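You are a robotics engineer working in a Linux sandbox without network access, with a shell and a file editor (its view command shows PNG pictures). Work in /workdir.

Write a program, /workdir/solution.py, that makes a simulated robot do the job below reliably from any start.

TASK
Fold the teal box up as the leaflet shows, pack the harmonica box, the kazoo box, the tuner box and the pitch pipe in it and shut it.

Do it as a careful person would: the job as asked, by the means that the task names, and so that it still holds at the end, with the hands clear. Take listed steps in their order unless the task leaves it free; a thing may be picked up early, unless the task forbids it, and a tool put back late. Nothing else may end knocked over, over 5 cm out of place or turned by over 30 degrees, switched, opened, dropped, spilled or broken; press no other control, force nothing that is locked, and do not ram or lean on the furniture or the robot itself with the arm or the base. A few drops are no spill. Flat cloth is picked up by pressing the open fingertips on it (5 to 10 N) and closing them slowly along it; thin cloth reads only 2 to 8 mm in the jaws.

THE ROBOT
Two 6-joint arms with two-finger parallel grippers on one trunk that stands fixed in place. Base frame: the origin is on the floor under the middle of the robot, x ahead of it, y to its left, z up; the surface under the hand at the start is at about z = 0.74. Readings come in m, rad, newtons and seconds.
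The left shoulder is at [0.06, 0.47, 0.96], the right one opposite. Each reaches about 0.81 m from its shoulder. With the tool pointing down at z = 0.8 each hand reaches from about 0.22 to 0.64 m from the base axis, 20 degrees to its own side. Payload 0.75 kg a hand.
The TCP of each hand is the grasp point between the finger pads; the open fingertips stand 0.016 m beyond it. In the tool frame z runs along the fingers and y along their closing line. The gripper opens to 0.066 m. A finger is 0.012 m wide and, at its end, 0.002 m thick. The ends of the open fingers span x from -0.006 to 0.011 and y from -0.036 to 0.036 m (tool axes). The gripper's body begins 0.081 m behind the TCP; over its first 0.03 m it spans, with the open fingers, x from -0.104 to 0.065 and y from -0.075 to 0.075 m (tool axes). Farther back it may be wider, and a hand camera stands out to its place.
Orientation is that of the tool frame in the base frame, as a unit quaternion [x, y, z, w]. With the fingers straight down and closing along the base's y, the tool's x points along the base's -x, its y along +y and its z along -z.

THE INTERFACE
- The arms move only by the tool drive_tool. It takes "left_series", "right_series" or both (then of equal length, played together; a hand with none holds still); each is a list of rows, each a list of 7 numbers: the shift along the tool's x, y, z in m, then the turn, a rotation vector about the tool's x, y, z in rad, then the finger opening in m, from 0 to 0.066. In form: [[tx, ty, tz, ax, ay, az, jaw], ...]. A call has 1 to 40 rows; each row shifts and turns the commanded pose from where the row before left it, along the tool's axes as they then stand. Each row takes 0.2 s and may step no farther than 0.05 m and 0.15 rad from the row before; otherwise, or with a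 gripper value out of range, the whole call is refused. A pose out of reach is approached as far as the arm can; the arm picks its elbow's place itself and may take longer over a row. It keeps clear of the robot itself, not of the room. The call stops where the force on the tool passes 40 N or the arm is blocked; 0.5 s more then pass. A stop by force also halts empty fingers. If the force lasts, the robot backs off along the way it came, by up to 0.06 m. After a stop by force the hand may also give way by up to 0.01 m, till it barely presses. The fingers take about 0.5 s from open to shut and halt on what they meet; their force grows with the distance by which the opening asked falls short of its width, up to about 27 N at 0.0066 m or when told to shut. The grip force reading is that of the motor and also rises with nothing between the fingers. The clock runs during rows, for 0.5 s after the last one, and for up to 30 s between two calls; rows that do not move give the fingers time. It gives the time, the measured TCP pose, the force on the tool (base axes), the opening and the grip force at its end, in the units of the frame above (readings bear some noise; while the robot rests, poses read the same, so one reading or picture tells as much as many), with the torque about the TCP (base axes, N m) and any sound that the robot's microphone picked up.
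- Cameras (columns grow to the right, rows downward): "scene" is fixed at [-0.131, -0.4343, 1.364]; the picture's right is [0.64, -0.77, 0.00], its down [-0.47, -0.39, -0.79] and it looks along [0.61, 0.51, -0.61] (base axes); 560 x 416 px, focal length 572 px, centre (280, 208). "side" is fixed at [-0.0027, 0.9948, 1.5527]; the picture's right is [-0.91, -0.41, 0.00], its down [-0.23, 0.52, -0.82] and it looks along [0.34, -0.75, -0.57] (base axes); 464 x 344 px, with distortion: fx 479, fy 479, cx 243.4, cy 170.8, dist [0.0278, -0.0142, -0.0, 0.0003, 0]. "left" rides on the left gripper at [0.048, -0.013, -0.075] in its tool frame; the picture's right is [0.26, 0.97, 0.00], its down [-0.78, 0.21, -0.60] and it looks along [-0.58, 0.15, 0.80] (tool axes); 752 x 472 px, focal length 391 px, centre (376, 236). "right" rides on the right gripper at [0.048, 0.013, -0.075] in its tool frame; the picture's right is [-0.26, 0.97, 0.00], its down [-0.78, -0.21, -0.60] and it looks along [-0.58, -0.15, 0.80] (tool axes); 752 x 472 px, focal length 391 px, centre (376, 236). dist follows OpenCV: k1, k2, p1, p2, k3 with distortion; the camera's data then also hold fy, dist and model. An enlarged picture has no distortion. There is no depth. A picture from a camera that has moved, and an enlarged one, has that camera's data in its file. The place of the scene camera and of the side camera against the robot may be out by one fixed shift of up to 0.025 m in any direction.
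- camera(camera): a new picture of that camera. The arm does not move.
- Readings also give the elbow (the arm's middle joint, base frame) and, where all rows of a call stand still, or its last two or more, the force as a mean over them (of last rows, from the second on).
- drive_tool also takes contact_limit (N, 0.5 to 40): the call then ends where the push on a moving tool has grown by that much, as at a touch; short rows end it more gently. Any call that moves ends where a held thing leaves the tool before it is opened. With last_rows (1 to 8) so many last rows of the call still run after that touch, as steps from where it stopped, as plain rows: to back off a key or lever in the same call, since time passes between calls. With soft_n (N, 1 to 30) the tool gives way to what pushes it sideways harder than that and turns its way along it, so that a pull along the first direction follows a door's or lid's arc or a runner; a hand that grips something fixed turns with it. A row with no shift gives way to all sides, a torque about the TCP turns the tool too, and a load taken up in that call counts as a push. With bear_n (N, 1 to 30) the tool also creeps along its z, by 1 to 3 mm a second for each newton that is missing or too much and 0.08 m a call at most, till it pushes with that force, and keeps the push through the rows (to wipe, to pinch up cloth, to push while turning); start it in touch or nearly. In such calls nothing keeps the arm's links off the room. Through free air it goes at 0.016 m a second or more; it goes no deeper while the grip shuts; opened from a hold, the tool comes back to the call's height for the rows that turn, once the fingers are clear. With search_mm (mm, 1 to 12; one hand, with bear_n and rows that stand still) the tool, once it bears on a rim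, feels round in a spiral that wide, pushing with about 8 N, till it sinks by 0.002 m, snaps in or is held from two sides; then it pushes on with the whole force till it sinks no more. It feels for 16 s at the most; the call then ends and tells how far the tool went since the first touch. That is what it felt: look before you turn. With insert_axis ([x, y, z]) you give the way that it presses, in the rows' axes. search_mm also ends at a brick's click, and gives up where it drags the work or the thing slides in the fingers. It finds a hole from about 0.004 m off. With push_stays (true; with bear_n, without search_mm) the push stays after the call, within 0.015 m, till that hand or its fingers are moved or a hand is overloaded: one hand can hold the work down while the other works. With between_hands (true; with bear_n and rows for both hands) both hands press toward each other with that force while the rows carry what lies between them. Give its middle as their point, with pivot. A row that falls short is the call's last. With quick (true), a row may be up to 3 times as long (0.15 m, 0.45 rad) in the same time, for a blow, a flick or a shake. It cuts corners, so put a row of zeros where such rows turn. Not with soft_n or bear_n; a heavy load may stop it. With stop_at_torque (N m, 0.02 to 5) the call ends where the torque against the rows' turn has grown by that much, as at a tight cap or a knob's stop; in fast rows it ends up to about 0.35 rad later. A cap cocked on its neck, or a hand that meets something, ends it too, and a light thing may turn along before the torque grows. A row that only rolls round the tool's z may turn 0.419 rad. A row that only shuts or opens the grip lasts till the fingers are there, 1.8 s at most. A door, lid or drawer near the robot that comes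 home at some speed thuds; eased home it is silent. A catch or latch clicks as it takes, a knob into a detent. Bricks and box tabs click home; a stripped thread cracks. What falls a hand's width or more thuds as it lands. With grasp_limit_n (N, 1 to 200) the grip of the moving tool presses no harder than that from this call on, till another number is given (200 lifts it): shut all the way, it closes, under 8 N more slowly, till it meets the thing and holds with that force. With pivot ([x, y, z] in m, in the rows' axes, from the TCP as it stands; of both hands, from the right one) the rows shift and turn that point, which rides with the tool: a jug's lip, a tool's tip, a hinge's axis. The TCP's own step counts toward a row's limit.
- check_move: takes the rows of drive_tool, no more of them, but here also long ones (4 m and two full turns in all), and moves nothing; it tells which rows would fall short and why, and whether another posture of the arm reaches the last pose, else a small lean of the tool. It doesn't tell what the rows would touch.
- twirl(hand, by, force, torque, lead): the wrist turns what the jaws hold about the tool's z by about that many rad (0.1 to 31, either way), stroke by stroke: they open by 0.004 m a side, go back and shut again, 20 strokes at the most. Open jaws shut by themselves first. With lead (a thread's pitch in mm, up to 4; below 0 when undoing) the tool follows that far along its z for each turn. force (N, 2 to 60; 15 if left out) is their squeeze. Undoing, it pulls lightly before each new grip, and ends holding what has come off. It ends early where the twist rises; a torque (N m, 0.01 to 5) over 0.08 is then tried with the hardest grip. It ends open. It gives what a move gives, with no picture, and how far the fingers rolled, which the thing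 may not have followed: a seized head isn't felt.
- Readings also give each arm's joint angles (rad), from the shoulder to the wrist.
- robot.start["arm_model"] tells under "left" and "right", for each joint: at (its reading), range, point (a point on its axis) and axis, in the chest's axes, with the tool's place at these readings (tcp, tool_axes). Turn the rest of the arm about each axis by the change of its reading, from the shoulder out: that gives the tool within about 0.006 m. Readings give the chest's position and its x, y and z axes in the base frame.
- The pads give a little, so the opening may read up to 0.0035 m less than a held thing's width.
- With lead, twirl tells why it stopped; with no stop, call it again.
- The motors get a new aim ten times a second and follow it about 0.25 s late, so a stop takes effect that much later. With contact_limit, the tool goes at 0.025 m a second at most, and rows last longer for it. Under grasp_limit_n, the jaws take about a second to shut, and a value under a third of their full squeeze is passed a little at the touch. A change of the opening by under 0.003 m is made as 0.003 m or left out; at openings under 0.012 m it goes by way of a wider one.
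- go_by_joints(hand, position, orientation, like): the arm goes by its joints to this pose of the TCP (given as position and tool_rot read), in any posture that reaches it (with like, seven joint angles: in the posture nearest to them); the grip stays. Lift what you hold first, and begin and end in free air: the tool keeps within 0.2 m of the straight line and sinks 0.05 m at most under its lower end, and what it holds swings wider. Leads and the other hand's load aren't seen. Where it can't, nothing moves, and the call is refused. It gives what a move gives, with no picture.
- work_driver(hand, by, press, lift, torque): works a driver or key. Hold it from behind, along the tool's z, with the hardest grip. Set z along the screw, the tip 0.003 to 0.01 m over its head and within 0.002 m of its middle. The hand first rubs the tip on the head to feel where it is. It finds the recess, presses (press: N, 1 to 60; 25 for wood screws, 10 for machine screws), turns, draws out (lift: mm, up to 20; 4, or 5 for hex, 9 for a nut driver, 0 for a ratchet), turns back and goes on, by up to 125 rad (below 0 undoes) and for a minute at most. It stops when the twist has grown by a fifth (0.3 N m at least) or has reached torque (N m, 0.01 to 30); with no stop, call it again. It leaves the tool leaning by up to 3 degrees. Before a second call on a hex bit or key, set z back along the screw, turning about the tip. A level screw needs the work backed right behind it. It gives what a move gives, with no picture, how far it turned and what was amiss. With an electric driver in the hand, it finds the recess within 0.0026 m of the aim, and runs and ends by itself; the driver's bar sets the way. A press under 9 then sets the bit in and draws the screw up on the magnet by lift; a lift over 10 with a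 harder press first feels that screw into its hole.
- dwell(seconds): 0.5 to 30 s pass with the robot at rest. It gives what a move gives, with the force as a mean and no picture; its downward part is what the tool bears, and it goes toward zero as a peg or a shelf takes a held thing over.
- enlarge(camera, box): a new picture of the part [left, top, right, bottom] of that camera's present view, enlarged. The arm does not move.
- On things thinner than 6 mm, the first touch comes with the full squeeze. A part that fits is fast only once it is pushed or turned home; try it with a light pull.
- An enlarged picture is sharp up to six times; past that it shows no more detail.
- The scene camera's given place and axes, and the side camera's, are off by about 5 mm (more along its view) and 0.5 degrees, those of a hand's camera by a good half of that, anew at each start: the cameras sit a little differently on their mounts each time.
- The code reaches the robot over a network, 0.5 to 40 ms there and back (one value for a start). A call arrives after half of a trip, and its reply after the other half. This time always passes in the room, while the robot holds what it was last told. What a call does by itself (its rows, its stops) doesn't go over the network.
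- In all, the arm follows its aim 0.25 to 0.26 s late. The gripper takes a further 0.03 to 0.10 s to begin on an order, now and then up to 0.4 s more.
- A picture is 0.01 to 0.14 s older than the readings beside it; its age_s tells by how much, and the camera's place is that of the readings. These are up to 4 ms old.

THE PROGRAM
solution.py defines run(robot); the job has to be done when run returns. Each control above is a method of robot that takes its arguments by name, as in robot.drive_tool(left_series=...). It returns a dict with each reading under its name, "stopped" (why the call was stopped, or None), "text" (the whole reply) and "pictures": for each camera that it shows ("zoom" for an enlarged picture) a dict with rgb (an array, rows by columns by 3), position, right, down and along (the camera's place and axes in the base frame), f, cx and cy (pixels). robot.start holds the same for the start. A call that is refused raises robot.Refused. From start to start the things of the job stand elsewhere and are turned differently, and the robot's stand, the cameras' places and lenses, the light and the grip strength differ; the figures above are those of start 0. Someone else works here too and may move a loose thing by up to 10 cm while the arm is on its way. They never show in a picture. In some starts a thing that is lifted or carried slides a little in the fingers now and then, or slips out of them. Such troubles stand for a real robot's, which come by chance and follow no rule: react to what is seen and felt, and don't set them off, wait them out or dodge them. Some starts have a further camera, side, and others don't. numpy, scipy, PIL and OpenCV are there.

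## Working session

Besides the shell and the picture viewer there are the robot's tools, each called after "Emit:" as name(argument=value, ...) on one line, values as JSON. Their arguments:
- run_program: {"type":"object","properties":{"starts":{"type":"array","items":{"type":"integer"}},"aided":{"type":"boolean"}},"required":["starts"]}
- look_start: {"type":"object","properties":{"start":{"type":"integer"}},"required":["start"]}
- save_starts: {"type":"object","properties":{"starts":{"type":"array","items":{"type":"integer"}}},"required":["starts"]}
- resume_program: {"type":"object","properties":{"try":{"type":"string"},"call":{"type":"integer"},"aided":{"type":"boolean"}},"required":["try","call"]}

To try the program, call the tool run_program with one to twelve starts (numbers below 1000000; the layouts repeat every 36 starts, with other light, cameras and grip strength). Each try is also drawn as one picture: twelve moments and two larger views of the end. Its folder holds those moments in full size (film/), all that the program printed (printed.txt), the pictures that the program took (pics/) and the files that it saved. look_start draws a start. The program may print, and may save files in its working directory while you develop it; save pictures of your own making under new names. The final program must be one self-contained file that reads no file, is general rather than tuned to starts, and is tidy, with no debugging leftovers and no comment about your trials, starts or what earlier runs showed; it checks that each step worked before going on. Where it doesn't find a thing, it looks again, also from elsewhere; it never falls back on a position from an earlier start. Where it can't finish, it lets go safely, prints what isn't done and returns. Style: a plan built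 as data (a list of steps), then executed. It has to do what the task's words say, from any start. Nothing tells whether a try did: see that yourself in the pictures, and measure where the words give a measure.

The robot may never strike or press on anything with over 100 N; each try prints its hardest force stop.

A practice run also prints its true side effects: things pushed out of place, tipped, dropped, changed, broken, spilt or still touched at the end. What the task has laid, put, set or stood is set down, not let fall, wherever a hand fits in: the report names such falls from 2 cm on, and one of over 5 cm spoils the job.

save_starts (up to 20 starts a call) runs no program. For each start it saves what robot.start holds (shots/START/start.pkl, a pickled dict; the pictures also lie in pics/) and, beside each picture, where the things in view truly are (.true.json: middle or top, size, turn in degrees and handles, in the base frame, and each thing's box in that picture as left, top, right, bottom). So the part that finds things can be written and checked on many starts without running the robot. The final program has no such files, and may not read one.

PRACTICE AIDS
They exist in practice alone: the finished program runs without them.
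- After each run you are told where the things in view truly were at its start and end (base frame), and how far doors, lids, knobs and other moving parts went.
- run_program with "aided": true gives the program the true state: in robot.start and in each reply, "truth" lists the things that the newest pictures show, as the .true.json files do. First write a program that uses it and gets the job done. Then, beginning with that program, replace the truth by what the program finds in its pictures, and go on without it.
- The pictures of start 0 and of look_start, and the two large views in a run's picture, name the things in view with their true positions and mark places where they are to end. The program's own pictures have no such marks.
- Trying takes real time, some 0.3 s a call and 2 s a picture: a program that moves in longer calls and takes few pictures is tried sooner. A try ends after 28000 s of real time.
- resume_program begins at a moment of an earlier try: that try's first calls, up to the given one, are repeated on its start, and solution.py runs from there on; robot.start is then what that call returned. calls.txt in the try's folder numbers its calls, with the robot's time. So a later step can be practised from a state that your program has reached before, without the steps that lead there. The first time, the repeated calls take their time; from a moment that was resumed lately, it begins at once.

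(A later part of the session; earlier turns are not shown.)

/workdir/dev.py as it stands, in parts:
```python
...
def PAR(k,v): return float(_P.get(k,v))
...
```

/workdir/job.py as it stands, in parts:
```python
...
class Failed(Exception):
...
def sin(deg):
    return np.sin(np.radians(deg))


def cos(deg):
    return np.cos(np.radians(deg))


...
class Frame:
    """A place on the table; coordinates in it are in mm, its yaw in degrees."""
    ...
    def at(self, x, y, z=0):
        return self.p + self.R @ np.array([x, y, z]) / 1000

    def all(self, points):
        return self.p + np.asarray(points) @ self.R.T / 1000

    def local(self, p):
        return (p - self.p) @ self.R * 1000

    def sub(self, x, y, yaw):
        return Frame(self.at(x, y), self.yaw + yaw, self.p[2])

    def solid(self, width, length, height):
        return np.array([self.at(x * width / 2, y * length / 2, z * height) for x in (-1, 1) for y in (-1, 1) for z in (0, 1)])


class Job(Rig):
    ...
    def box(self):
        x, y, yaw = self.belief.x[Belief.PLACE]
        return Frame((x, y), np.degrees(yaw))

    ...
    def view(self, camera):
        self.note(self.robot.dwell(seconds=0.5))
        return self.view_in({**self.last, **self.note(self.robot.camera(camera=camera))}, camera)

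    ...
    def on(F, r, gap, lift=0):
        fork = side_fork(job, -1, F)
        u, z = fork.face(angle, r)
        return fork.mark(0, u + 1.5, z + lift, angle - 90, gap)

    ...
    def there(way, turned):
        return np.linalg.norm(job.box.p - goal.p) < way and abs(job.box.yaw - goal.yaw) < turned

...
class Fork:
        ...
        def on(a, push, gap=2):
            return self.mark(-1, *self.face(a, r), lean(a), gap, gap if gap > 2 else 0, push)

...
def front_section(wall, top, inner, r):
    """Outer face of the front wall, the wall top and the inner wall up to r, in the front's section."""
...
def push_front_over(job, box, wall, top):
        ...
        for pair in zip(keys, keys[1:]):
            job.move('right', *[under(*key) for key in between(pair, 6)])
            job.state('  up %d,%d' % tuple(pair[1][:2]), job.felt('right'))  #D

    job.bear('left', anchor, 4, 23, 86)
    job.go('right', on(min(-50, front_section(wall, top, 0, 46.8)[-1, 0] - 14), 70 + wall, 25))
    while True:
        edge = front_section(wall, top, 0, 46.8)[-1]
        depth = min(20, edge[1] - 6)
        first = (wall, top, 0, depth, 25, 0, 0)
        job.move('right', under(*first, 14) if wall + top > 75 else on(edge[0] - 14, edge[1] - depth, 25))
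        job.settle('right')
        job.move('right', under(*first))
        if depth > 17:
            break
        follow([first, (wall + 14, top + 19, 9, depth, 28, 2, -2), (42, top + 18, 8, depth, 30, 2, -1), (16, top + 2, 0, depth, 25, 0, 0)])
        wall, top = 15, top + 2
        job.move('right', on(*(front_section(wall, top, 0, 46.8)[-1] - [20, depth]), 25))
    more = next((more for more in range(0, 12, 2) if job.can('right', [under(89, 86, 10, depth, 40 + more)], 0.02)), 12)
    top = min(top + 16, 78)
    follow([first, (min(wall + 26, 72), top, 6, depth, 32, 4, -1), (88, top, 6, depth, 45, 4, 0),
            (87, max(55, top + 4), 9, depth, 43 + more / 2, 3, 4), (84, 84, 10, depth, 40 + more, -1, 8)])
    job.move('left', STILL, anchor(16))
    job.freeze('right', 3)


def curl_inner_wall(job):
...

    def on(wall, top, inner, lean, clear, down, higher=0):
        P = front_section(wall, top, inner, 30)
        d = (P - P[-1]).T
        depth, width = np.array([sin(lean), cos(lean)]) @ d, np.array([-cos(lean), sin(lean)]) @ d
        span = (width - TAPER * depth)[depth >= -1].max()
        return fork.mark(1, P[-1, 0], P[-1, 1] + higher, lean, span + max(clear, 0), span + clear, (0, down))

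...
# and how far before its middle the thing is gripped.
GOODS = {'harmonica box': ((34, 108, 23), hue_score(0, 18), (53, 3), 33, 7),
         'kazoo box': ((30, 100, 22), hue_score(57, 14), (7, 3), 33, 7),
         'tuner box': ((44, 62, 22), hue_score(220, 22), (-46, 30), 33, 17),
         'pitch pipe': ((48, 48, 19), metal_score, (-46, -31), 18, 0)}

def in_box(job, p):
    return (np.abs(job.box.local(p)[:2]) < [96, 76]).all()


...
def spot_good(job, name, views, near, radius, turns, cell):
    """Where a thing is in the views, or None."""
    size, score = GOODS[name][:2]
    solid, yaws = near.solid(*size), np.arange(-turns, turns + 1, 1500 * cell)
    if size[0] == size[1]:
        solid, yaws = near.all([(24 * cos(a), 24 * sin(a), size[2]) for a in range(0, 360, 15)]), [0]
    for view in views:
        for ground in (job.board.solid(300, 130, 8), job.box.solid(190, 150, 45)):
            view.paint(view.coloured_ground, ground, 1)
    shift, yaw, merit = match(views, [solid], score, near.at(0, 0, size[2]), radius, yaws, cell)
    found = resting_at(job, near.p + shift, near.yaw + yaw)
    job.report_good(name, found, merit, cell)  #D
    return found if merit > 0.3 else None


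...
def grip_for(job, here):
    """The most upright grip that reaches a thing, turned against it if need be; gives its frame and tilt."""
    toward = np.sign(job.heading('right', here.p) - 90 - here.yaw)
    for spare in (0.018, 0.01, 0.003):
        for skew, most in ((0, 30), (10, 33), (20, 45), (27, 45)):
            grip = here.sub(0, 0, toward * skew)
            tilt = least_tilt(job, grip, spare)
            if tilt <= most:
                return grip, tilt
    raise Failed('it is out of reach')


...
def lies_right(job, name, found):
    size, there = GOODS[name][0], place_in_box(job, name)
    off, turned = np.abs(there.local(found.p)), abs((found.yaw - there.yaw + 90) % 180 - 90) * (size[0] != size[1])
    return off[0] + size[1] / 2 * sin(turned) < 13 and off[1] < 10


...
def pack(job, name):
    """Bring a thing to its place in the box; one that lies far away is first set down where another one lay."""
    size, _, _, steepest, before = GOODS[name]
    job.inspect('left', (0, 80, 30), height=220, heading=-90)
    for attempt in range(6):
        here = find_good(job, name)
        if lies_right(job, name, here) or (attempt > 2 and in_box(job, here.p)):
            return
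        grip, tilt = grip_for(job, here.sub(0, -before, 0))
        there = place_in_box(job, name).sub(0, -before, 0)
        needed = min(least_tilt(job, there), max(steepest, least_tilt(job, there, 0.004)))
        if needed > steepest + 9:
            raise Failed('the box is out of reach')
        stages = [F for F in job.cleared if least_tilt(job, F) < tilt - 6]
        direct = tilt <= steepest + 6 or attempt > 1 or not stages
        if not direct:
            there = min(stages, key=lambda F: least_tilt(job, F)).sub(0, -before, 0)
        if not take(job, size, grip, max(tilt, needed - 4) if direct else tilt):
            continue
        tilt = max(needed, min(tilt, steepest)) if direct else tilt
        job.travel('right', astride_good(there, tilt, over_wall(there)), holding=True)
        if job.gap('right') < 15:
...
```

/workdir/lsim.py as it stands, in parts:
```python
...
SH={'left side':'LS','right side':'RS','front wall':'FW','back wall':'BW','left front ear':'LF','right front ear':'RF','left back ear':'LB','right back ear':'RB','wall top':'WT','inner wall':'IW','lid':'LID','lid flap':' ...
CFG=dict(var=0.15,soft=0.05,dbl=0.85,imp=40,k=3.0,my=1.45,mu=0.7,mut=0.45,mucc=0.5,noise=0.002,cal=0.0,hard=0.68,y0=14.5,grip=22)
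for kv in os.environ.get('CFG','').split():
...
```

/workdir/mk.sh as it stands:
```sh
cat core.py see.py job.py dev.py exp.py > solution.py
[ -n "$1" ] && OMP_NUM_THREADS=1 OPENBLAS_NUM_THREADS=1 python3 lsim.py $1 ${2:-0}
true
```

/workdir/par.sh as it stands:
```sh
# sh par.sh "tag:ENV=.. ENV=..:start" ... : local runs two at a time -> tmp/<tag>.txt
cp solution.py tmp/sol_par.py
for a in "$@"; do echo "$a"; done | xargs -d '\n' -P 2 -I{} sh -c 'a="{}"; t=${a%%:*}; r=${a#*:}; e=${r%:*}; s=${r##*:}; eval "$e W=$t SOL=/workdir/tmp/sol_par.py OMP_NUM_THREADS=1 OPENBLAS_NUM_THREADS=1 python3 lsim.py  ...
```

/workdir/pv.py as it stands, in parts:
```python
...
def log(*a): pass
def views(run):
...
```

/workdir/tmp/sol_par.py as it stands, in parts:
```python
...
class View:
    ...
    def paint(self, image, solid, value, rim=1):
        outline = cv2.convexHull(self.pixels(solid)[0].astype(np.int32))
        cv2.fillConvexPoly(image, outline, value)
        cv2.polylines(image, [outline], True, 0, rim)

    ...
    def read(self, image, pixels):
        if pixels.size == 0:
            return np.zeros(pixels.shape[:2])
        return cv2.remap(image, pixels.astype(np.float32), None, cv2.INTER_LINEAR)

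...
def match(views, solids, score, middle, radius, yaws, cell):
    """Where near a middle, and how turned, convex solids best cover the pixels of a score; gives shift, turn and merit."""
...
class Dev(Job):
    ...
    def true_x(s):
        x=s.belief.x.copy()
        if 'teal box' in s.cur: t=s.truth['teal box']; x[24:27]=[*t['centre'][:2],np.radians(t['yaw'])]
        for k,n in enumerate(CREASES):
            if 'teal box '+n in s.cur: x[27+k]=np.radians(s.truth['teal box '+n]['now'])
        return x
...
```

View /workdir/runs/050_start53/film.png

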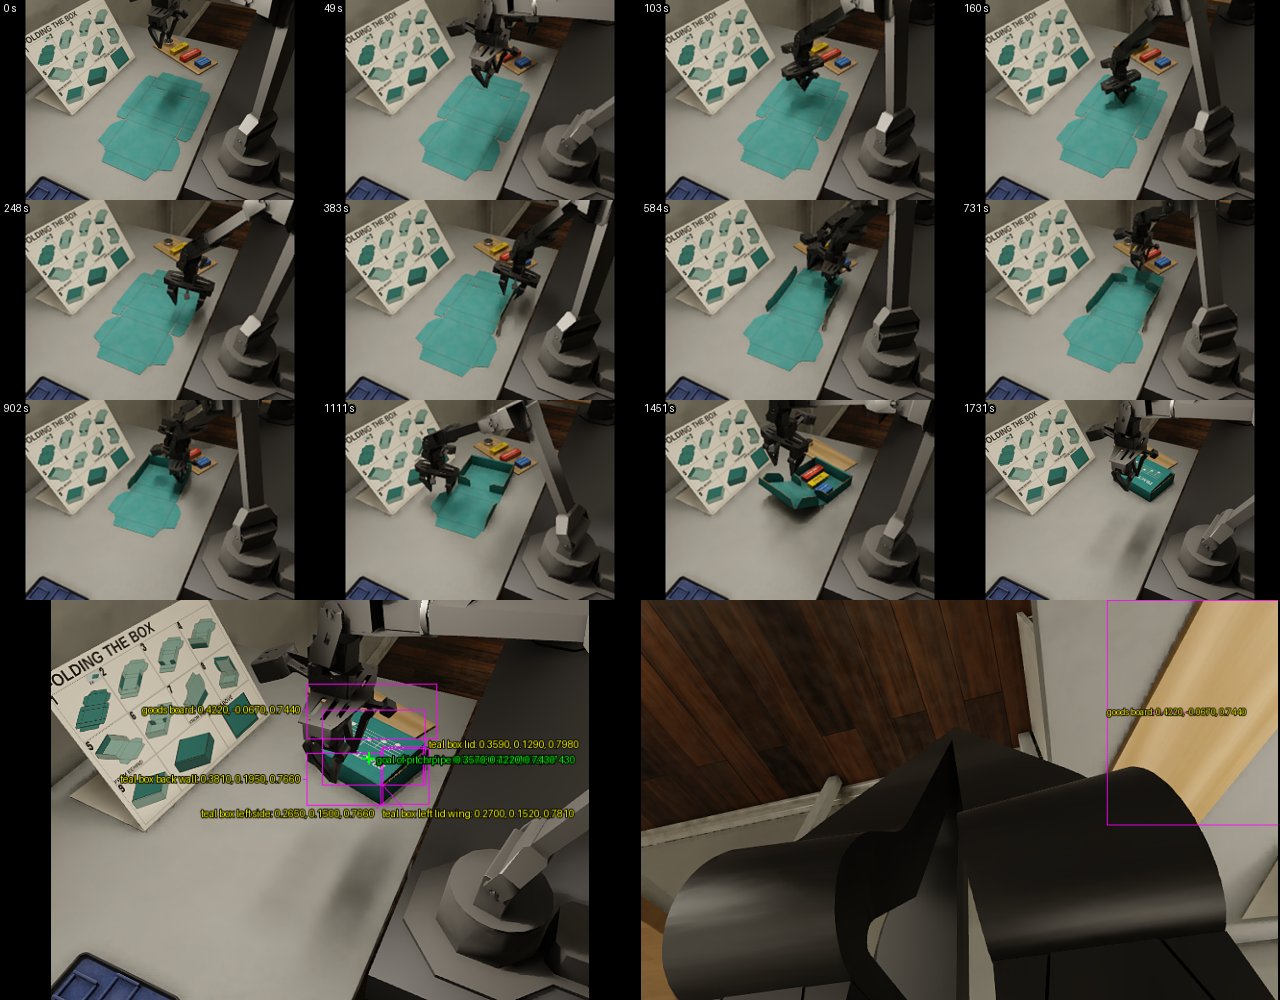

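```bash
cd /workdir; sed -n '/== 17/,/== 18/p' runs/050_start53/log.txt | cut -c1-120; for d in runs/048_start* runs/050_start*; do echo "${d#runs/}: $(grep "cell 1 .* z 0.75[0-5]" $d/log.txt | sed 's/.*spot[0-9]* \(....\).*merit \([0-9.]*\) err \(\[[^]]*\]\) \([-0-9]*\).*/\1 \3 \4/; s/\. / /g; s/\.\]/]/' | head -8 | tr '\n' ';' | tr -s ' ')"; done | grep -v ': $'; cat pv.py
```

```text
1308 == 17 pack the harmonica box box 359,133,-20 LS=90 RS=90 FW=89 BW=32 LF=90 RF=90 LB=89 RB=89 WT=93 IW=86 FL=56 LW=8
    place [0.36  0.135] -20 cost 49 slack [15, 17, 18, 69]
1314 look87 l 267/274 |  sd0.8 err 0,2,-0 
   spot89 harmonica box cell 4 merit 0.53 err [6. 1.] -4 z 0.759 tilt 0
   spot89 harmonica box cell 4 merit 0.76 err [6. 1.] 2 z 0.759 tilt 0
   spot89 harmonica box cell 4 merit 0.31 err [10.  1.] -10 z 0.759 tilt 0
   spot90 harmonica box cell 4 merit 1.05 err [2. 5.] -4 z 0.759 tilt 0
   spot90 harmonica box cell 1 merit 0.94 err [2. 3.] 0 z 0.759 tilt 0
1333   gripped tilt 29 gap 33.3 grip 33
1338 look91 l 252/280 |  sd0.9 err 1,2,-0 
   spot92 harmonica box cell 4 merit 0.79 err [ 8. 17.] -6 z 0.754 tilt 0
   spot92 harmonica box cell 1 merit 0.68 err [ 8. 15.] -2 z 0.754 tilt 0
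1359   gripped box 362,135,-19 tilt 39 gap 33.0 grip 33
1362 look93 l 250/273 |  sd0.9 err -0,2,-0 
   spot94 harmonica box cell 4 merit 0.62 err [ 7. 17.] -7 z 0.754 tilt 0
   spot94 harmonica box cell 1 merit 0.48 err [ 8. 17.] -3 z 0.754 tilt 0
1373 == 18 pack the kazoo box box 363,135,-19 LS=90 RS=90 FW=89 BW=30 LF=90 RF=90 LB=89 RB=89 WT=93 IW=86 FL=56 LW=89 RW
048_start1: harm [7 8] 0;kazo [5 2] 0;tune [5 5] 0;pitc [4 3] -44;
048_start3: harm [9 5] -1;kazo [ 4 -0] -1;tune [ 5 -1] -1;pitc [6 0] 33;
048_start4: harm [ 3 -2] -1;kazo [ 3 -3] -2;tune [4 0] -1;pitc [ 1 -1] -51;
048_start5: harm [3 1] 0;kazo [ 1 -0] 1;tune [3 2] -1;pitc [2 1] -71;
048_start6: harm [3 5] -2;kazo [-0 1] 0;tune [0 1] -2;pitc [-1 0] -55;
048_start7: harm [ 7 -1] -2;kazo [ 3 -6] -2;tune [ 3 -4] -3;pitc [ 2 -4] -47;
048_start8: harm [ 6 -1] -1;kazo [ 5 -4] -1;tune [ 5 -2] -1;pitc [ 4 -2] -89;
048_start9: harm [ 4 -3] -1;kazo [ 1 -7] -2;tune [ 3 -4] -2;pitc [ 1 -4] -72;
050_start1: harm [6 6] 0;kazo [4 2] 0;tune [5 3] -1;pitc [3 2] -50;
050_start10: harm [16 7] 0;kazo [13 2] 0;tune [13 2] 0;pitc [11 3] -14;
050_start14: harm [-1 4] -1;kazo [-2 -1] 1;tune [-1 0] -1;pitc [-4 1] -70;
050_start18: harm [5 7] -1;kazo [ 0 -1] 0;tune [ 1 -1] 1;tune [0 1] 0;pitc [-1 1] -57;
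050_start2: harm [4 5] 0;kazo [3 1] 0;tune [2 3] -1;pitc [3 1] -61;
050_start43: harm [ 5 -4] -1;kazo [ 4 -5] -1;tune [ 4 -2] 0;pitc [ 3 -2] -46;
050_start48: harm [ 5 10] 0;harm [6 9] 0;harm [6 8] -2;harm [5 8] -2;harm [5 7] -2;harm [4 7] -2;
050_start49: harm [1 8] 0;kazo [-2 2] -1;tune [-3 3] 0;tune [-3 2] -1;pitc [-3 2] -58;
050_start52: harm [2 2] -1;kazo [0 1] -1;tune [2 2] -1;pitc [1 1] -68;
050_start53: harm [ 8 15] -2;harm [ 8 17] -3;kazo [1 2] -1;tune [1 2] 0;pitc [2 3] -31;
"""helpers: views of a recorded run.  from pv import *; V=views('048_start9'); V(77) is the 77th view"""
import pickle,glob,re,os
exec(open('/workdir/core.py').read()+open('/workdir/see.py').read()+open('/workdir/job.py').read())
def log(*a): pass
def views(run):
    st=pickle.load(open(f'/workdir/runs/{run}/rec.pkl','rb'))
    fs=[f for f in sorted(glob.glob(f'/workdir/runs/{run}/pics/*.png'),key=lambda f:int(os.path.basename(f).split('_')[0])) if not os.path.basename(f).startswith('000')]
    arms={h:Arm(h,st['start']) for h in HANDS}
    def V(n):
        r=st['rec'][n-1]; c=r['camera']; rep=r['reply']
        pic=dict(r['picture'],rgb=cv2.imread(fs[n-1])[:,:,::-1]); v=View(pic,st['gain'][c]); v.file=fs[n-1]; v.r=r
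        b=Belief(); b.x,b.P=r['x'].copy(),r['P'].astype(float); v.belief=b
        if c in HANDS:
            v.ride(np.array(rep[c+'_position']),Rot.from_quat(rep[c+'_tool_rot']).as_matrix(),rep[c+'_finger_gap']); v.joints=np.array(rep[c+'_joint angles'])[JOINTS]
            b.place_camera(v,arms[c],b.x); v.arm=arms[c]
        return v
    V.st=st
    return V
```

```bash
cd /workdir; cat > t5.py <<'E'
from pv import *
import sys
out=[]
for run,n in [a.split(':') for a in sys.argv[1:]]:
    v=views(run)(int(n)); sc=GOODS['harmonica box'][1](v)*v.open
    im=np.clip(v.rgb,0,255).astype(np.uint8)[:,:,::-1]
    s=np.dstack([np.clip(-sc,0,1)*255,np.clip(sc,0,1)*255,0*sc]).astype(np.uint8)
    out.append(np.hstack([im,s]))
cv2.imwrite('tmp/m.png',cv2.resize(np.vstack(out),None,fx=0.7,fy=0.7,interpolation=cv2.INTER_AREA))
E
python3 t5.py 050_start53:92 050_start48:86
```

```text
(no output)
```

View /workdir/tmp/m.png

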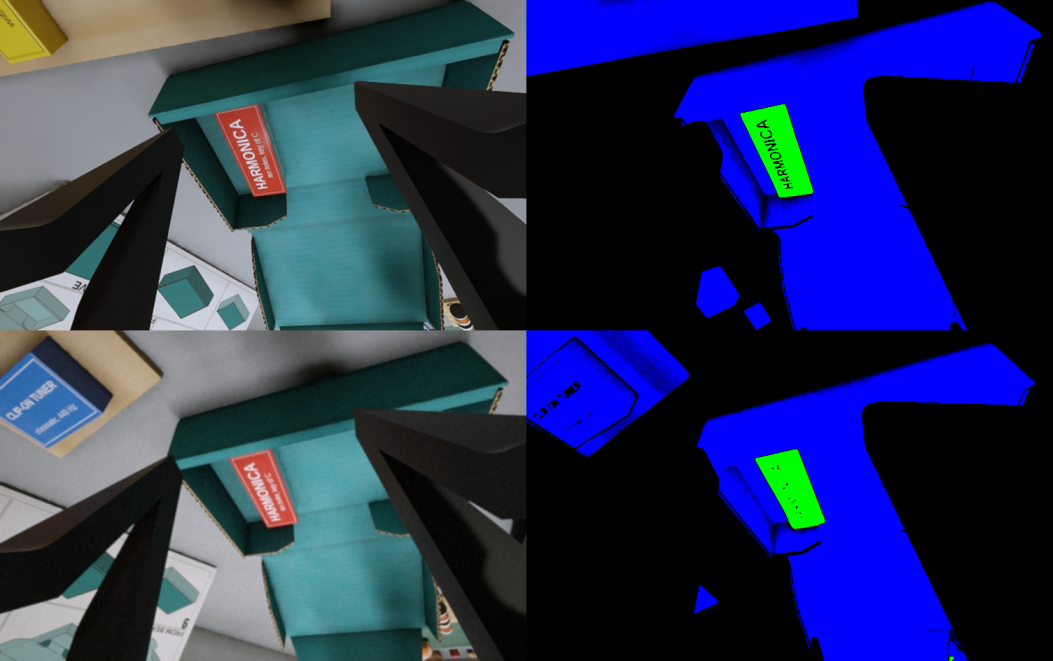

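```bash
cd /workdir; ls runs/050_start1 | head -20; cat > t6.py <<'E'
from pv import *
import re,sys
class J: pass
def sg(v,name,near,radius,turns,cell,mask):
    size,score=GOODS[name][:2]; solid,yaws=near.solid(*size),np.arange(-turns,turns+1,1500*cell)
    x,y,yaw=v.belief.x[24:27]; box=Frame((x,y),np.degrees(yaw))
    if size[0]==size[1]: solid,yaws=near.all([(24*cos(a),24*sin(a),size[2]) for a in range(0,360,15)]),[0]
    v.paint(v.coloured_ground,box.solid(190,150,45),1)
    if mask: v.paint(v.open,box.sub(0,-73,0).solid(197,10,51),0,7)
    shift,yaw,merit=match([v],[solid],score,near.at(0,0,size[2]),radius,yaws,cell)
    return Frame(near.p+shift,near.yaw+yaw,near.p[2]),merit
for d in sorted(glob.glob('runs/050_start*')+glob.glob('runs/048_start*')):
    L=open(d+'/log.txt').read(); o=[]
    ms=re.findall(r'spot(\d+) (\w+ \w+) cell 1 .* z 0.75[0-5]',L)
    if not ms: continue
    V=views(d[5:])
    for n,name in ms[:4]:
        v=V(int(n)); T={t['name']:t for t in v.r['reply']['truth']}
        x,y,yaw=v.belief.x[24:27]; box=Frame((x,y),np.degrees(yaw)); tb=Frame(T['teal box']['centre'],T['teal box']['yaw'])
        true=tb.local(np.array(T[name]['centre']))[:2]-GOODS[name][2]; r=[]
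        for mask in(0,1):
            v=V(int(n)); near=box.sub(*GOODS[name][2],0); near.p[2]+=0.003
            F,m=sg(v,name,near,0.12,90,0.004,mask); F,m2=sg(v,name,F,0.012,9,0.001,mask); r.append(box.local(F.p)[:2]-GOODS[name][2]-true)
        o.append('%s at %d,%d err %d,%d -> %d,%d m%.2f'%(name[:2],*true.round(),*r[0].round(),*r[1].round(),min(m,m2)))
    print(d[5:],' | '.join(o))
E
python3 t6.py
```

```text
calls.txt
film
film.png
log.txt
pics
printed.txt
rec.pkl
solution.py
048_start1 ha at -3,-1 err 3,6 -> 2,4 m0.78 | ka at -3,-2 err 2,1 -> 2,1 m0.80 | tu at -1,-1 err 2,3 -> 2,3 m1.00 | pi at 0,0 err -1,1 -> -1,1 m0.90
048_start3 ha at 0,-2 err 3,8 -> 3,4 m0.85 | ka at -1,-7 err -1,1 -> -1,0 m0.81 | tu at -3,-2 err -1,2 -> -1,2 m1.02 | pi at 0,0 err 1,2 -> 1,2 m1.00
048_start4 ha at -2,-3 err 1,2 -> 1,2 m0.79 | ka at 0,-6 err 1,2 -> 1,1 m0.77 | tu at 1,-1 err -1,2 -> -1,2 m1.02 | pi at -1,-3 err -3,2 -> -3,2 m0.82
048_start5 ha at 0,1 err 4,4 -> 4,4 m0.84 | ka at 0,-4 err 1,2 -> 1,2 m0.84 | tu at 2,1 err 1,7 -> 1,7 m1.00 | pi at 3,0 err 0,4 -> 0,4 m0.97
048_start6 ha at -4,-2 err 2,9 -> 2,7 m0.78 | ka at -4,-9 err 5,2 -> 5,2 m0.80 | tu at -3,-2 err -3,2 -> -3,2 m1.04 | pi at -1,-1 err 0,2 -> 0,5 m0.85
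048_start7 ha at 1,-1 err 5,7 -> 4,4 m0.74 | ka at 1,-4 err 1,0 -> 1,0 m0.79 | tu at 3,0 err -1,1 -> -1,1 m0.97 | pi at 6,-2 err -2,1 -> -1,1 m0.70
048_start8 ha at -1,-4 err 2,6 -> 2,3 m0.84 | ka at -3,-5 err 2,0 -> 2,0 m0.89 | tu at -2,-5 err -1,2 -> -1,2 m1.02 | pi at -2,-4 err -1,0 -> 0,0 m0.87
048_start9 ha at 2,1 err 1,6 -> 1,6 m0.78 | ka at 3,2 err 1,0 -> 0,1 m0.80 | tu at 1,-1 err 0,3 -> 0,3 m1.02 | pi at 3,0 err -3,2 -> -1,3 m0.54
050_start1 ha at 0,-1 err 3,5 -> 2,2 m0.76 | ka at -2,0 err 2,1 -> 2,2 m0.81 | tu at 1,0 err 0,2 -> 0,2 m1.00 | pi at 1,4 err 1,0 -> 1,0 m0.91
050_start10 ha at -2,-2 err 4,7 -> 4,5 m0.87 | ka at -5,-3 err 2,1 -> 2,2 m0.92 | tu at -3,-4 err -1,3 -> -1,3 m1.02 | pi at 1,-1 err 0,3 -> -1,4 m0.97
050_start14 ha at 0,0 err 1,4 -> 1,2 m0.85 | ka at -1,-2 err 3,0 -> 3,2 m0.86 | tu at 0,0 err 2,2 -> 2,2 m1.03 | pi at 1,-2 err 1,1 -> 1,1 m0.99
050_start18 ha at -1,-4 err 2,12 -> 1,5 m0.78 | ka at -1,-5 err 1,1 -> 0,1 m0.84 | tu at -5,13 err 0,1 -> 0,1 m0.96 | tu at 0,0 err 0,3 -> 0,3 m0.98
050_start2 ha at 2,1 err 2,4 -> 2,4 m0.79 | ka at 1,-2 err 0,1 -> 0,1 m0.79 | tu at 0,-1 err 0,1 -> 0,1 m1.01 | pi at 1,1 err 0,1 -> 0,1 m0.80
050_start43 ha at 1,-1 err 4,2 -> 4,2 m0.85 | ka at -2,0 err 1,1 -> 1,1 m0.84 | tu at 1,-1 err -1,2 -> -1,2 m1.03 | pi at 0,-2 err 0,1 -> 0,1 m0.97
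050_start48 ha at -4,1 err 4,15 -> 3,7 m0.73 | ha at -4,1 err 7,20 -> 5,12 m0.77 | ha at -4,1 err 4,12 -> 3,5 m0.75 | ha at -4,1 err 3,11 -> 2,6 m0.74
050_start49 ha at 0,-4 err 5,8 -> 5,6 m0.81 | ka at 0,-4 err 1,3 -> 0,1 m0.79 | tu at -4,5 err -1,3 -> -1,3 m1.00 | tu at 1,0 err 1,2 -> 1,2 m1.01
050_start52 ha at 0,-1 err 4,3 -> 4,3 m0.84 | ka at -1,-5 err 0,2 -> 0,2 m0.86 | tu at 1,0 err 0,3 -> 0,3 m1.02 | pi at 2,2 err 0,3 -> 0,3 m0.95
050_start53 ha at 0,-5 err 4,17 -> 2,7 m0.70 | ha at -1,-16 err 3,22 -> 1,3 m0.60 | ka at -1,2 err 3,2 -> 3,-1 m0.67 | tu at 0,5 err -2,1 -> -2,1 m0.97
```

```bash
cd /workdir; python3 - <<'E'
s=open('job.py').read()
s=s.replace("""            view.paint(view.coloured_ground, ground, 1)
""","""            view.paint(view.coloured_ground, ground, 1)
        view.paint(view.open, job.box.sub(0, -73, 0).solid(197, 10, 51), 0, 7)
""")
s=s.replace("(53, 3), 33, 7)","(53, 5), 33, 8)").replace("(7, 3), 33, 7)","(7, 5), 33, 8)").replace("(-46, 30), 33, 17)","(-46, 31), 33, 17)").replace("(-46, -31), 18, 0)","(-46, -30), 18, 0)")
s=s.replace("""    off, turned = np.abs(there.local(found.p)), abs((found.yaw - there.yaw + 90) % 180 - 90) * (size[0] != size[1])
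    return off[0] + size[1] / 2 * sin(turned) < 13 and off[1] < 10
""","""    off, turned = there.local(found.p), abs((found.yaw - there.yaw + 90) % 180 - 90) * (size[0] != size[1])
    room = min(10, GOODS[name][2][1] - size[1] / 2 + 59)
    return abs(off[0]) + size[1] / 2 * sin(turned) < 13 and -room < off[1] < 18
""")
s=s.replace("""        grip, tilt = grip_for(job, here.sub(0, -before, 0))
""","""        grip, tilt = grip_for(job, here.sub(0, -before, 0))
        if grip is None:
            if in_box(job, here.p):
                return
            raise Failed('the %s is out of reach' % name)
""")
s=s.replace("""                return grip, tilt
    raise Failed('it is out of reach')
""","""                return grip, tilt
    return None, 90
""")
s=s.replace("""    def on(wall, top, inner, lean, clear, down, higher=0):
        P = front_section(wall, top, inner, 30)
""","""    def on(wall, top, inner, lean, clear, down, higher=0):
        P = front_section(wall, top, inner, PAR('r', 30))
        down *= PAR('dn', 1)
""")
open('job.py','w').write(s)
E
sed -i 's/grip=22)/grip=27)/' lsim.py
cat > fr.sh <<'E'
# sh fr.sh "IW factors" START [extra CFG] [extra PAR] : local front tests
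args=""; for f in $1; do args="$args
f$f:PAR='first=8 last=10 S=80 $4' BOX='(0.372,0.2,0)' CFG='IW=$f var=0 $3':$2"; done
echo "$args" | tail -n +2 | xargs -d '\n' sh par.sh
for f in $1; do echo "--$f: $(sed -n '/== 9/,$p' tmp/f$f.txt | grep -v "place\|bears\|look\|tell\|^left\|^right\|^sim\|  up 1\|  up 4\|freed\|above" | sed 's/^[0-9]* *//; s/== 9 raise the front wall and roll the inner wall over//; s/== 10 press the tabs home/|/; s/ [LR]B=-*[0-9]*//g; s/ [LR]S=-*[0-9]*//g; s/ RF=-*[0-9]*//g; s/ [lr] F\[[^]]*\] miss\[[^]]*\]//g; s/TROUBLE.*Failed/TROUBLE/; s/STOP force \([0-9]*\).*/STOP/; s/^FAILED.*/FAILED/; s/box [-0-9,]*//; s/SOUND heard://' | tr '\n' ';' | tr -s ' ' | sed 's/\(TROUBLE[^;]*\).*/\1/; s/|.*== END/| END/' | cut -c1-${CUT:-700})"; done
E
sed -i 's/^LAST=99/LAST=99\nif "first" in _P: TRIES=int(PAR("tries",1))/' dev.py
sh mk.sh; time sh fr.sh "1.05 0.96 0.92 0.85" 7; sh fr.sh "1.05 0.96 0.92 0.85" 7 "" "r=18 dn=1.5"
```

```text
--1.05:  LF=77 WT=13 ;up 88,31 FW=89 LF=93 WT=28;up 87,55 LF=98 WT=38;up 84,84 FW=84 LF=95 WT=75 IW=12;taken WT=86 gap 41.6;eased gap 41.2;down FW=89 LF=90 WT=94 IW=64 z 12.7;curl gap 27.8;curl WT=70 IW=111 gap 8.4; click;seat WT=88 IW=94 gap 15.3;| END FW=89 LF=90 WT=84 IW=96 ;
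--0.96:  LF=77 WT=4 IW=12 ;up 88,33 FW=90 LF=92 IW=24;up 87,55 LF=95 WT=24 IW=31;up 84,84 FW=83 LF=90 WT=61 IW=34;taken IW=35 gap 41.7;eased WT=69 IW=32 gap 41.3;down FW=89 WT=93 IW=65 z 12.0;curl gap 27.8;curl WT=68 IW=112 gap 8.4; click;seat WT=86 IW=95 gap 15.4;| END FW=89 LF=90 WT=82 IW=97 ;
--0.92:  LF=77 IW=16 ;up 88,35 FW=90 LF=91 IW=31;up 87,55 LF=94 WT=18 IW=39;up 84,84 FW=84 LF=89 WT=46 IW=50;taken WT=49 IW=54 gap 41.6;eased gap 41.3;down FW=90 LF=92 WT=61 IW=97 z 12.2;curl gap 27.2;curl tilt1 IW=120 gap 8.2;seat IW=117 gap 16.0;seat IW=120 gap 15.5;seat gap 15.1;| tilt12 FW=90 LF=90 WT=58 IW=122 ;TROUBLE tilt12 seat_tabs:1361 | bear:836 | go:813 | travel:240 | posture:126 | ik:106 Unreachable('left arm: joint at its end [ 0.84 -0.06 2.48 -0. 0.72 4.75]')
--0.85:  LF=77 IW=19 ;up 88,36 FW=90 LF=91 IW=35;up 87,55 WT=14 IW=45;up 84,84 FW=86 WT=18 IW=79;taken IW=85 gap 40.5;eased gap 40.6;down FW=89 WT=23 IW=115 z 29.1;curl gap 31.8;curl WT=33 gap 24.3;curl WT=44 IW=122 gap 15.8;curl WT=54 IW=125 gap 8.5;seat WT=57 gap 14.1;seat IW=122 gap 14.7;seat WT=60 IW=120 gap 15.3;TROUBLE('the inner wall is not in its slots')
--1.05:  LF=77 WT=13 ;up 88,31 FW=89 LF=93 WT=28;up 87,55 LF=98 WT=38;up 84,84 FW=84 LF=95 WT=75 IW=12;taken WT=86 gap 29.4;eased gap 28.7;down FW=90 WT=90 IW=68 z 22.2;curl gap 22.0;curl WT=67 IW=113 gap 8.6; click;seat WT=87 IW=94 gap 14.7;| END FW=89 LF=90 WT=84 IW=96 ;
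--0.96:  LF=77 WT=4 IW=12 ;up 88,33 FW=90 LF=92 IW=24;up 87,55 LF=95 WT=24 IW=31;up 84,84 FW=83 LF=90 WT=61 IW=34;taken WT=69 IW=33 gap 29.7;eased WT=72 IW=30 gap 29.0;down FW=90 WT=93 IW=63 z 21.7;curl gap 22.7;curl WT=67 IW=114 gap 8.6; click;seat WT=86 IW=96 gap 14.6;| END FW=89 LF=90 WT=82 IW=97 ;
--0.92:  LF=77 IW=16 ;up 88,35 FW=90 LF=91 IW=31;up 87,55 LF=94 WT=18 IW=39;up 84,84 FW=84 LF=89 WT=46 IW=50;taken WT=52 IW=52 gap 29.7;eased gap 29.1;down FW=90 LF=92 WT=87 IW=72 z 18.8;curl gap 22.7;curl WT=65 IW=115 gap 8.3; click;seat WT=82 IW=99 gap 14.9;| END FW=89 LF=90 WT=79 IW=101 ;
--0.85:  LF=77 IW=19 ;up 88,36 FW=90 LF=91 IW=35;up 87,55 WT=14 IW=45;up 84,84 FW=86 WT=18 IW=79;taken IW=91 gap 28.8;eased WT=16 IW=95 gap 28.7;down FW=90 WT=31 IW=117 z 28.2;curl gap 24.5;curl WT=50 IW=123 gap 12.4;curl WT=54 gap 8.2;seat WT=58 gap 14.6;seat gap 15.2;seat WT=61 IW=119 gap 15.5;TROUBLE('the inner wall is not in its slots')
real	0m34.185s
user	1m6.876s
sys	0m0.462s
```

```bash
cd /workdir; python3 - <<'E'
s=open('job.py').read()
s=s.replace("depth = min(20, edge[1] - 6)","depth = min(PAR('dep', 20), edge[1] - 6)").replace("if depth > 17:","if depth > PAR('dep', 20) - 3:")
s=s.replace("3, 4), (84, 84, 10, depth, 40 + more, -1, 8)])","3, 4), (84, 84, 10, depth, 40 + more, -1, PAR('rp', 8))])")
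open('job.py','w').write(s)
E
sh mk.sh; sh fr.sh "1.15 1.05 0.92 0.85 0.8 0.75" 7 "" "r=18 dn=1.5 dep=28 rp=11"; sh fr.sh "1.15 0.85 0.8 0.75" 7 "" "r=14 dn=1.7 dep=31 rp=13"
```

```text
--1.15:  LF=77 WT=15 ;up 88,32 FW=90 LF=94 WT=29;up 87,55 LF=98 WT=37;up 84,84 WT=42;taken FW=45 gap 27.9;eased LF=77 WT=20 gap 28.0;down tilt1 FW=34 z 8.6;curl tilt1 gap 20.4;curl tilt2 FW=12 gap 1.8;seat FW=-0 gap 8.0;seat gap 8.4;seat gap 8.4;TROUBLE('the inner wall is not in its slots')
--1.05:  LF=77 WT=13 ;up 88,31 FW=90 LF=94 WT=26 IW=6;up 87,55 LF=98 WT=35 IW=9;up 84,84 WT=41;taken FW=45 gap 27.9;eased LF=77 WT=19 gap 27.9;down tilt1 FW=33 z 8.8;curl tilt1 gap 20.3;curl tilt2 FW=14 gap 2.0;seat FW=-0 gap 8.1;seat gap 8.6;seat gap 8.5;TROUBLE('the inner wall is not in its slots')
--0.92:  LF=77 IW=16 ;up 88,35 FW=91 LF=92 IW=30;up 87,55 LF=101 WT=15 IW=33;up 84,84 LF=95 WT=26 IW=38;taken FW=83 LF=88 WT=42 IW=56 gap 29.4;eased FW=86 WT=50 IW=61 gap 28.8;down FW=90 LF=92 WT=71 IW=96 z 9.9;curl gap 20.4;curl WT=62 IW=119 gap 8.3;seat WT=69 IW=112 gap 15.9;seat gap 15.5;seat gap 15.2;| tilt15 FW=90 LF=90 WT=65 IW=115 ;TROUBLE tilt15 seat_tabs:1361 | bear:836 | go:813 | travel:240 | posture:126 | ik:106 Unreachable('left arm: joint at its end [ 0.85 -0.05 2.47 -0. 0.72 4.75]')
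--0.85:  LF=77 IW=19 ;up 88,36 FW=91 LF=92 IW=34;up 87,55 LF=99 WT=13 IW=38;up 84,84 LF=94 WT=22 IW=46;taken FW=84 LF=88 WT=28 IW=70 gap 28.1;eased FW=88 IW=81 gap 28.5;down IW=111 z 37.3;eased WT=21 IW=101 gap 27.4;down FW=90 WT=39 IW=121 z 17.8;curl gap 22.5;curl WT=55 IW=125 gap 8.1;seat WT=61 IW=119 gap 15.8;seat gap 15.9;seat WT=58 IW=122 gap 15.6;| tilt11 FW=90 LF=90 WT=55 IW=125 ;TROUBLE tilt11 seat_tabs:1361 | bear:836 | go:813 | travel:240 | posture:126 | ik:106 Unreachable('left arm: joint at its end [ 0.84 -0.09 2.51 -0. 0.72 4.74]')
--0.8:  LF=77 IW=20 ;up 88,37 FW=91 LF=92 IW=35;up 87,55 LF=97 IW=41;up 84,84 LF=92 WT=16 IW=59;taken FW=86 LF=89 WT=16 IW=85 gap 28.1;eased FW=89 IW=96 gap 28.1;down WT=24 IW=114 z 37.4;eased WT=16 IW=105 gap 27.3;down WT=36 IW=122 z 19.9;curl gap 23.0;curl WT=54 IW=125 gap 8.2;seat WT=57 IW=122 gap 15.3;seat gap 15.9;seat gap 15.8;| tilt11 FW=90 LF=90 WT=55 IW=125 ;TROUBLE tilt11 seat_tabs:1361 | bear:836 | go:813 | travel:240 | posture:126 | ik:106 Unreachable('left arm: joint at its end [ 0.84 -0.09 2.51 -0. 0.72 4.74]')
--0.75:  LF=77 IW=21 ;up 88,39 FW=91 LF=92 IW=37;up 87,55 LF=95 IW=43;up 84,84 FW=87 LF=89 WT=14 IW=80;taken IW=94 gap 28.1;eased IW=101 gap 28.3;down FW=90 WT=28 IW=119 z 28.9;curl gap 24.8;curl WT=47 IW=123 gap 14.1;curl WT=54 IW=126 gap 8.3;seat WT=56 gap 14.5;seat gap 15.0;seat IW=122 gap 15.5;TROUBLE('the inner wall is not in its slots')
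--1.15:  LF=77 WT=15 ;up 88,32 FW=90 LF=94 WT=28;up 87,55 LF=97 WT=36;up 84,84 WT=41;taken FW=40 gap 24.1;eased LF=77 WT=14 gap 24.2;down tilt3 FW=30 z 11.2;curl tilt3 gap 17.2;curl tilt1 FW=20 gap 1.7;seat FW=4 gap 9.4;seat FW=-0 gap 9.4;seat gap 9.3;TROUBLE('the inner wall is not in its slots')
--0.85:  LF=77 IW=19 ;up 88,36 FW=91 LF=92 IW=34;up 87,55 LF=99;up 84,84 LF=95 WT=15 IW=42;taken FW=41 gap 24.1;eased LF=77 IW=17 gap 24.2;down tilt1 FW=33 z 11.3;curl tilt1 gap 17.2;curl tilt2 FW=19 gap 1.9;seat FW=3 gap 9.5;seat FW=-0 gap 9.3;seat gap 9.4;TROUBLE('the inner wall is not in its slots')
--0.8:  LF=77 IW=20 ;up 88,37 FW=91 LF=92 WT=8 IW=35;up 87,55 LF=97 WT=11;up 84,84 LF=93 WT=14 IW=46;taken FW=40 gap 24.1;eased LF=77 IW=18 gap 24.2;down tilt2 FW=31 z 11.5;curl tilt2 gap 17.2;curl tilt2 FW=18 gap 1.8;seat FW=-0 gap 9.1;seat gap 9.3;seat gap 9.2;TROUBLE('the inner wall is not in its slots')
--0.75:  LF=77 IW=21 ;up 88,39 FW=91 LF=91 WT=7 IW=36;up 87,55 LF=94 WT=11 IW=40;up 84,84 LF=91 WT=14 IW=54;taken FW=84 LF=89 IW=89 gap 24.3;eased FW=88 IW=103 gap 24.5;down WT=29 IW=118 z 31.9;curl gap 22.7;curl WT=46 IW=123 gap 14.5;curl FW=90 WT=54 IW=126 gap 8.3;seat WT=56 gap 14.3;seat gap 14.9;seat IW=122 gap 15.4;TROUBLE('the inner wall is not in its slots')
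```

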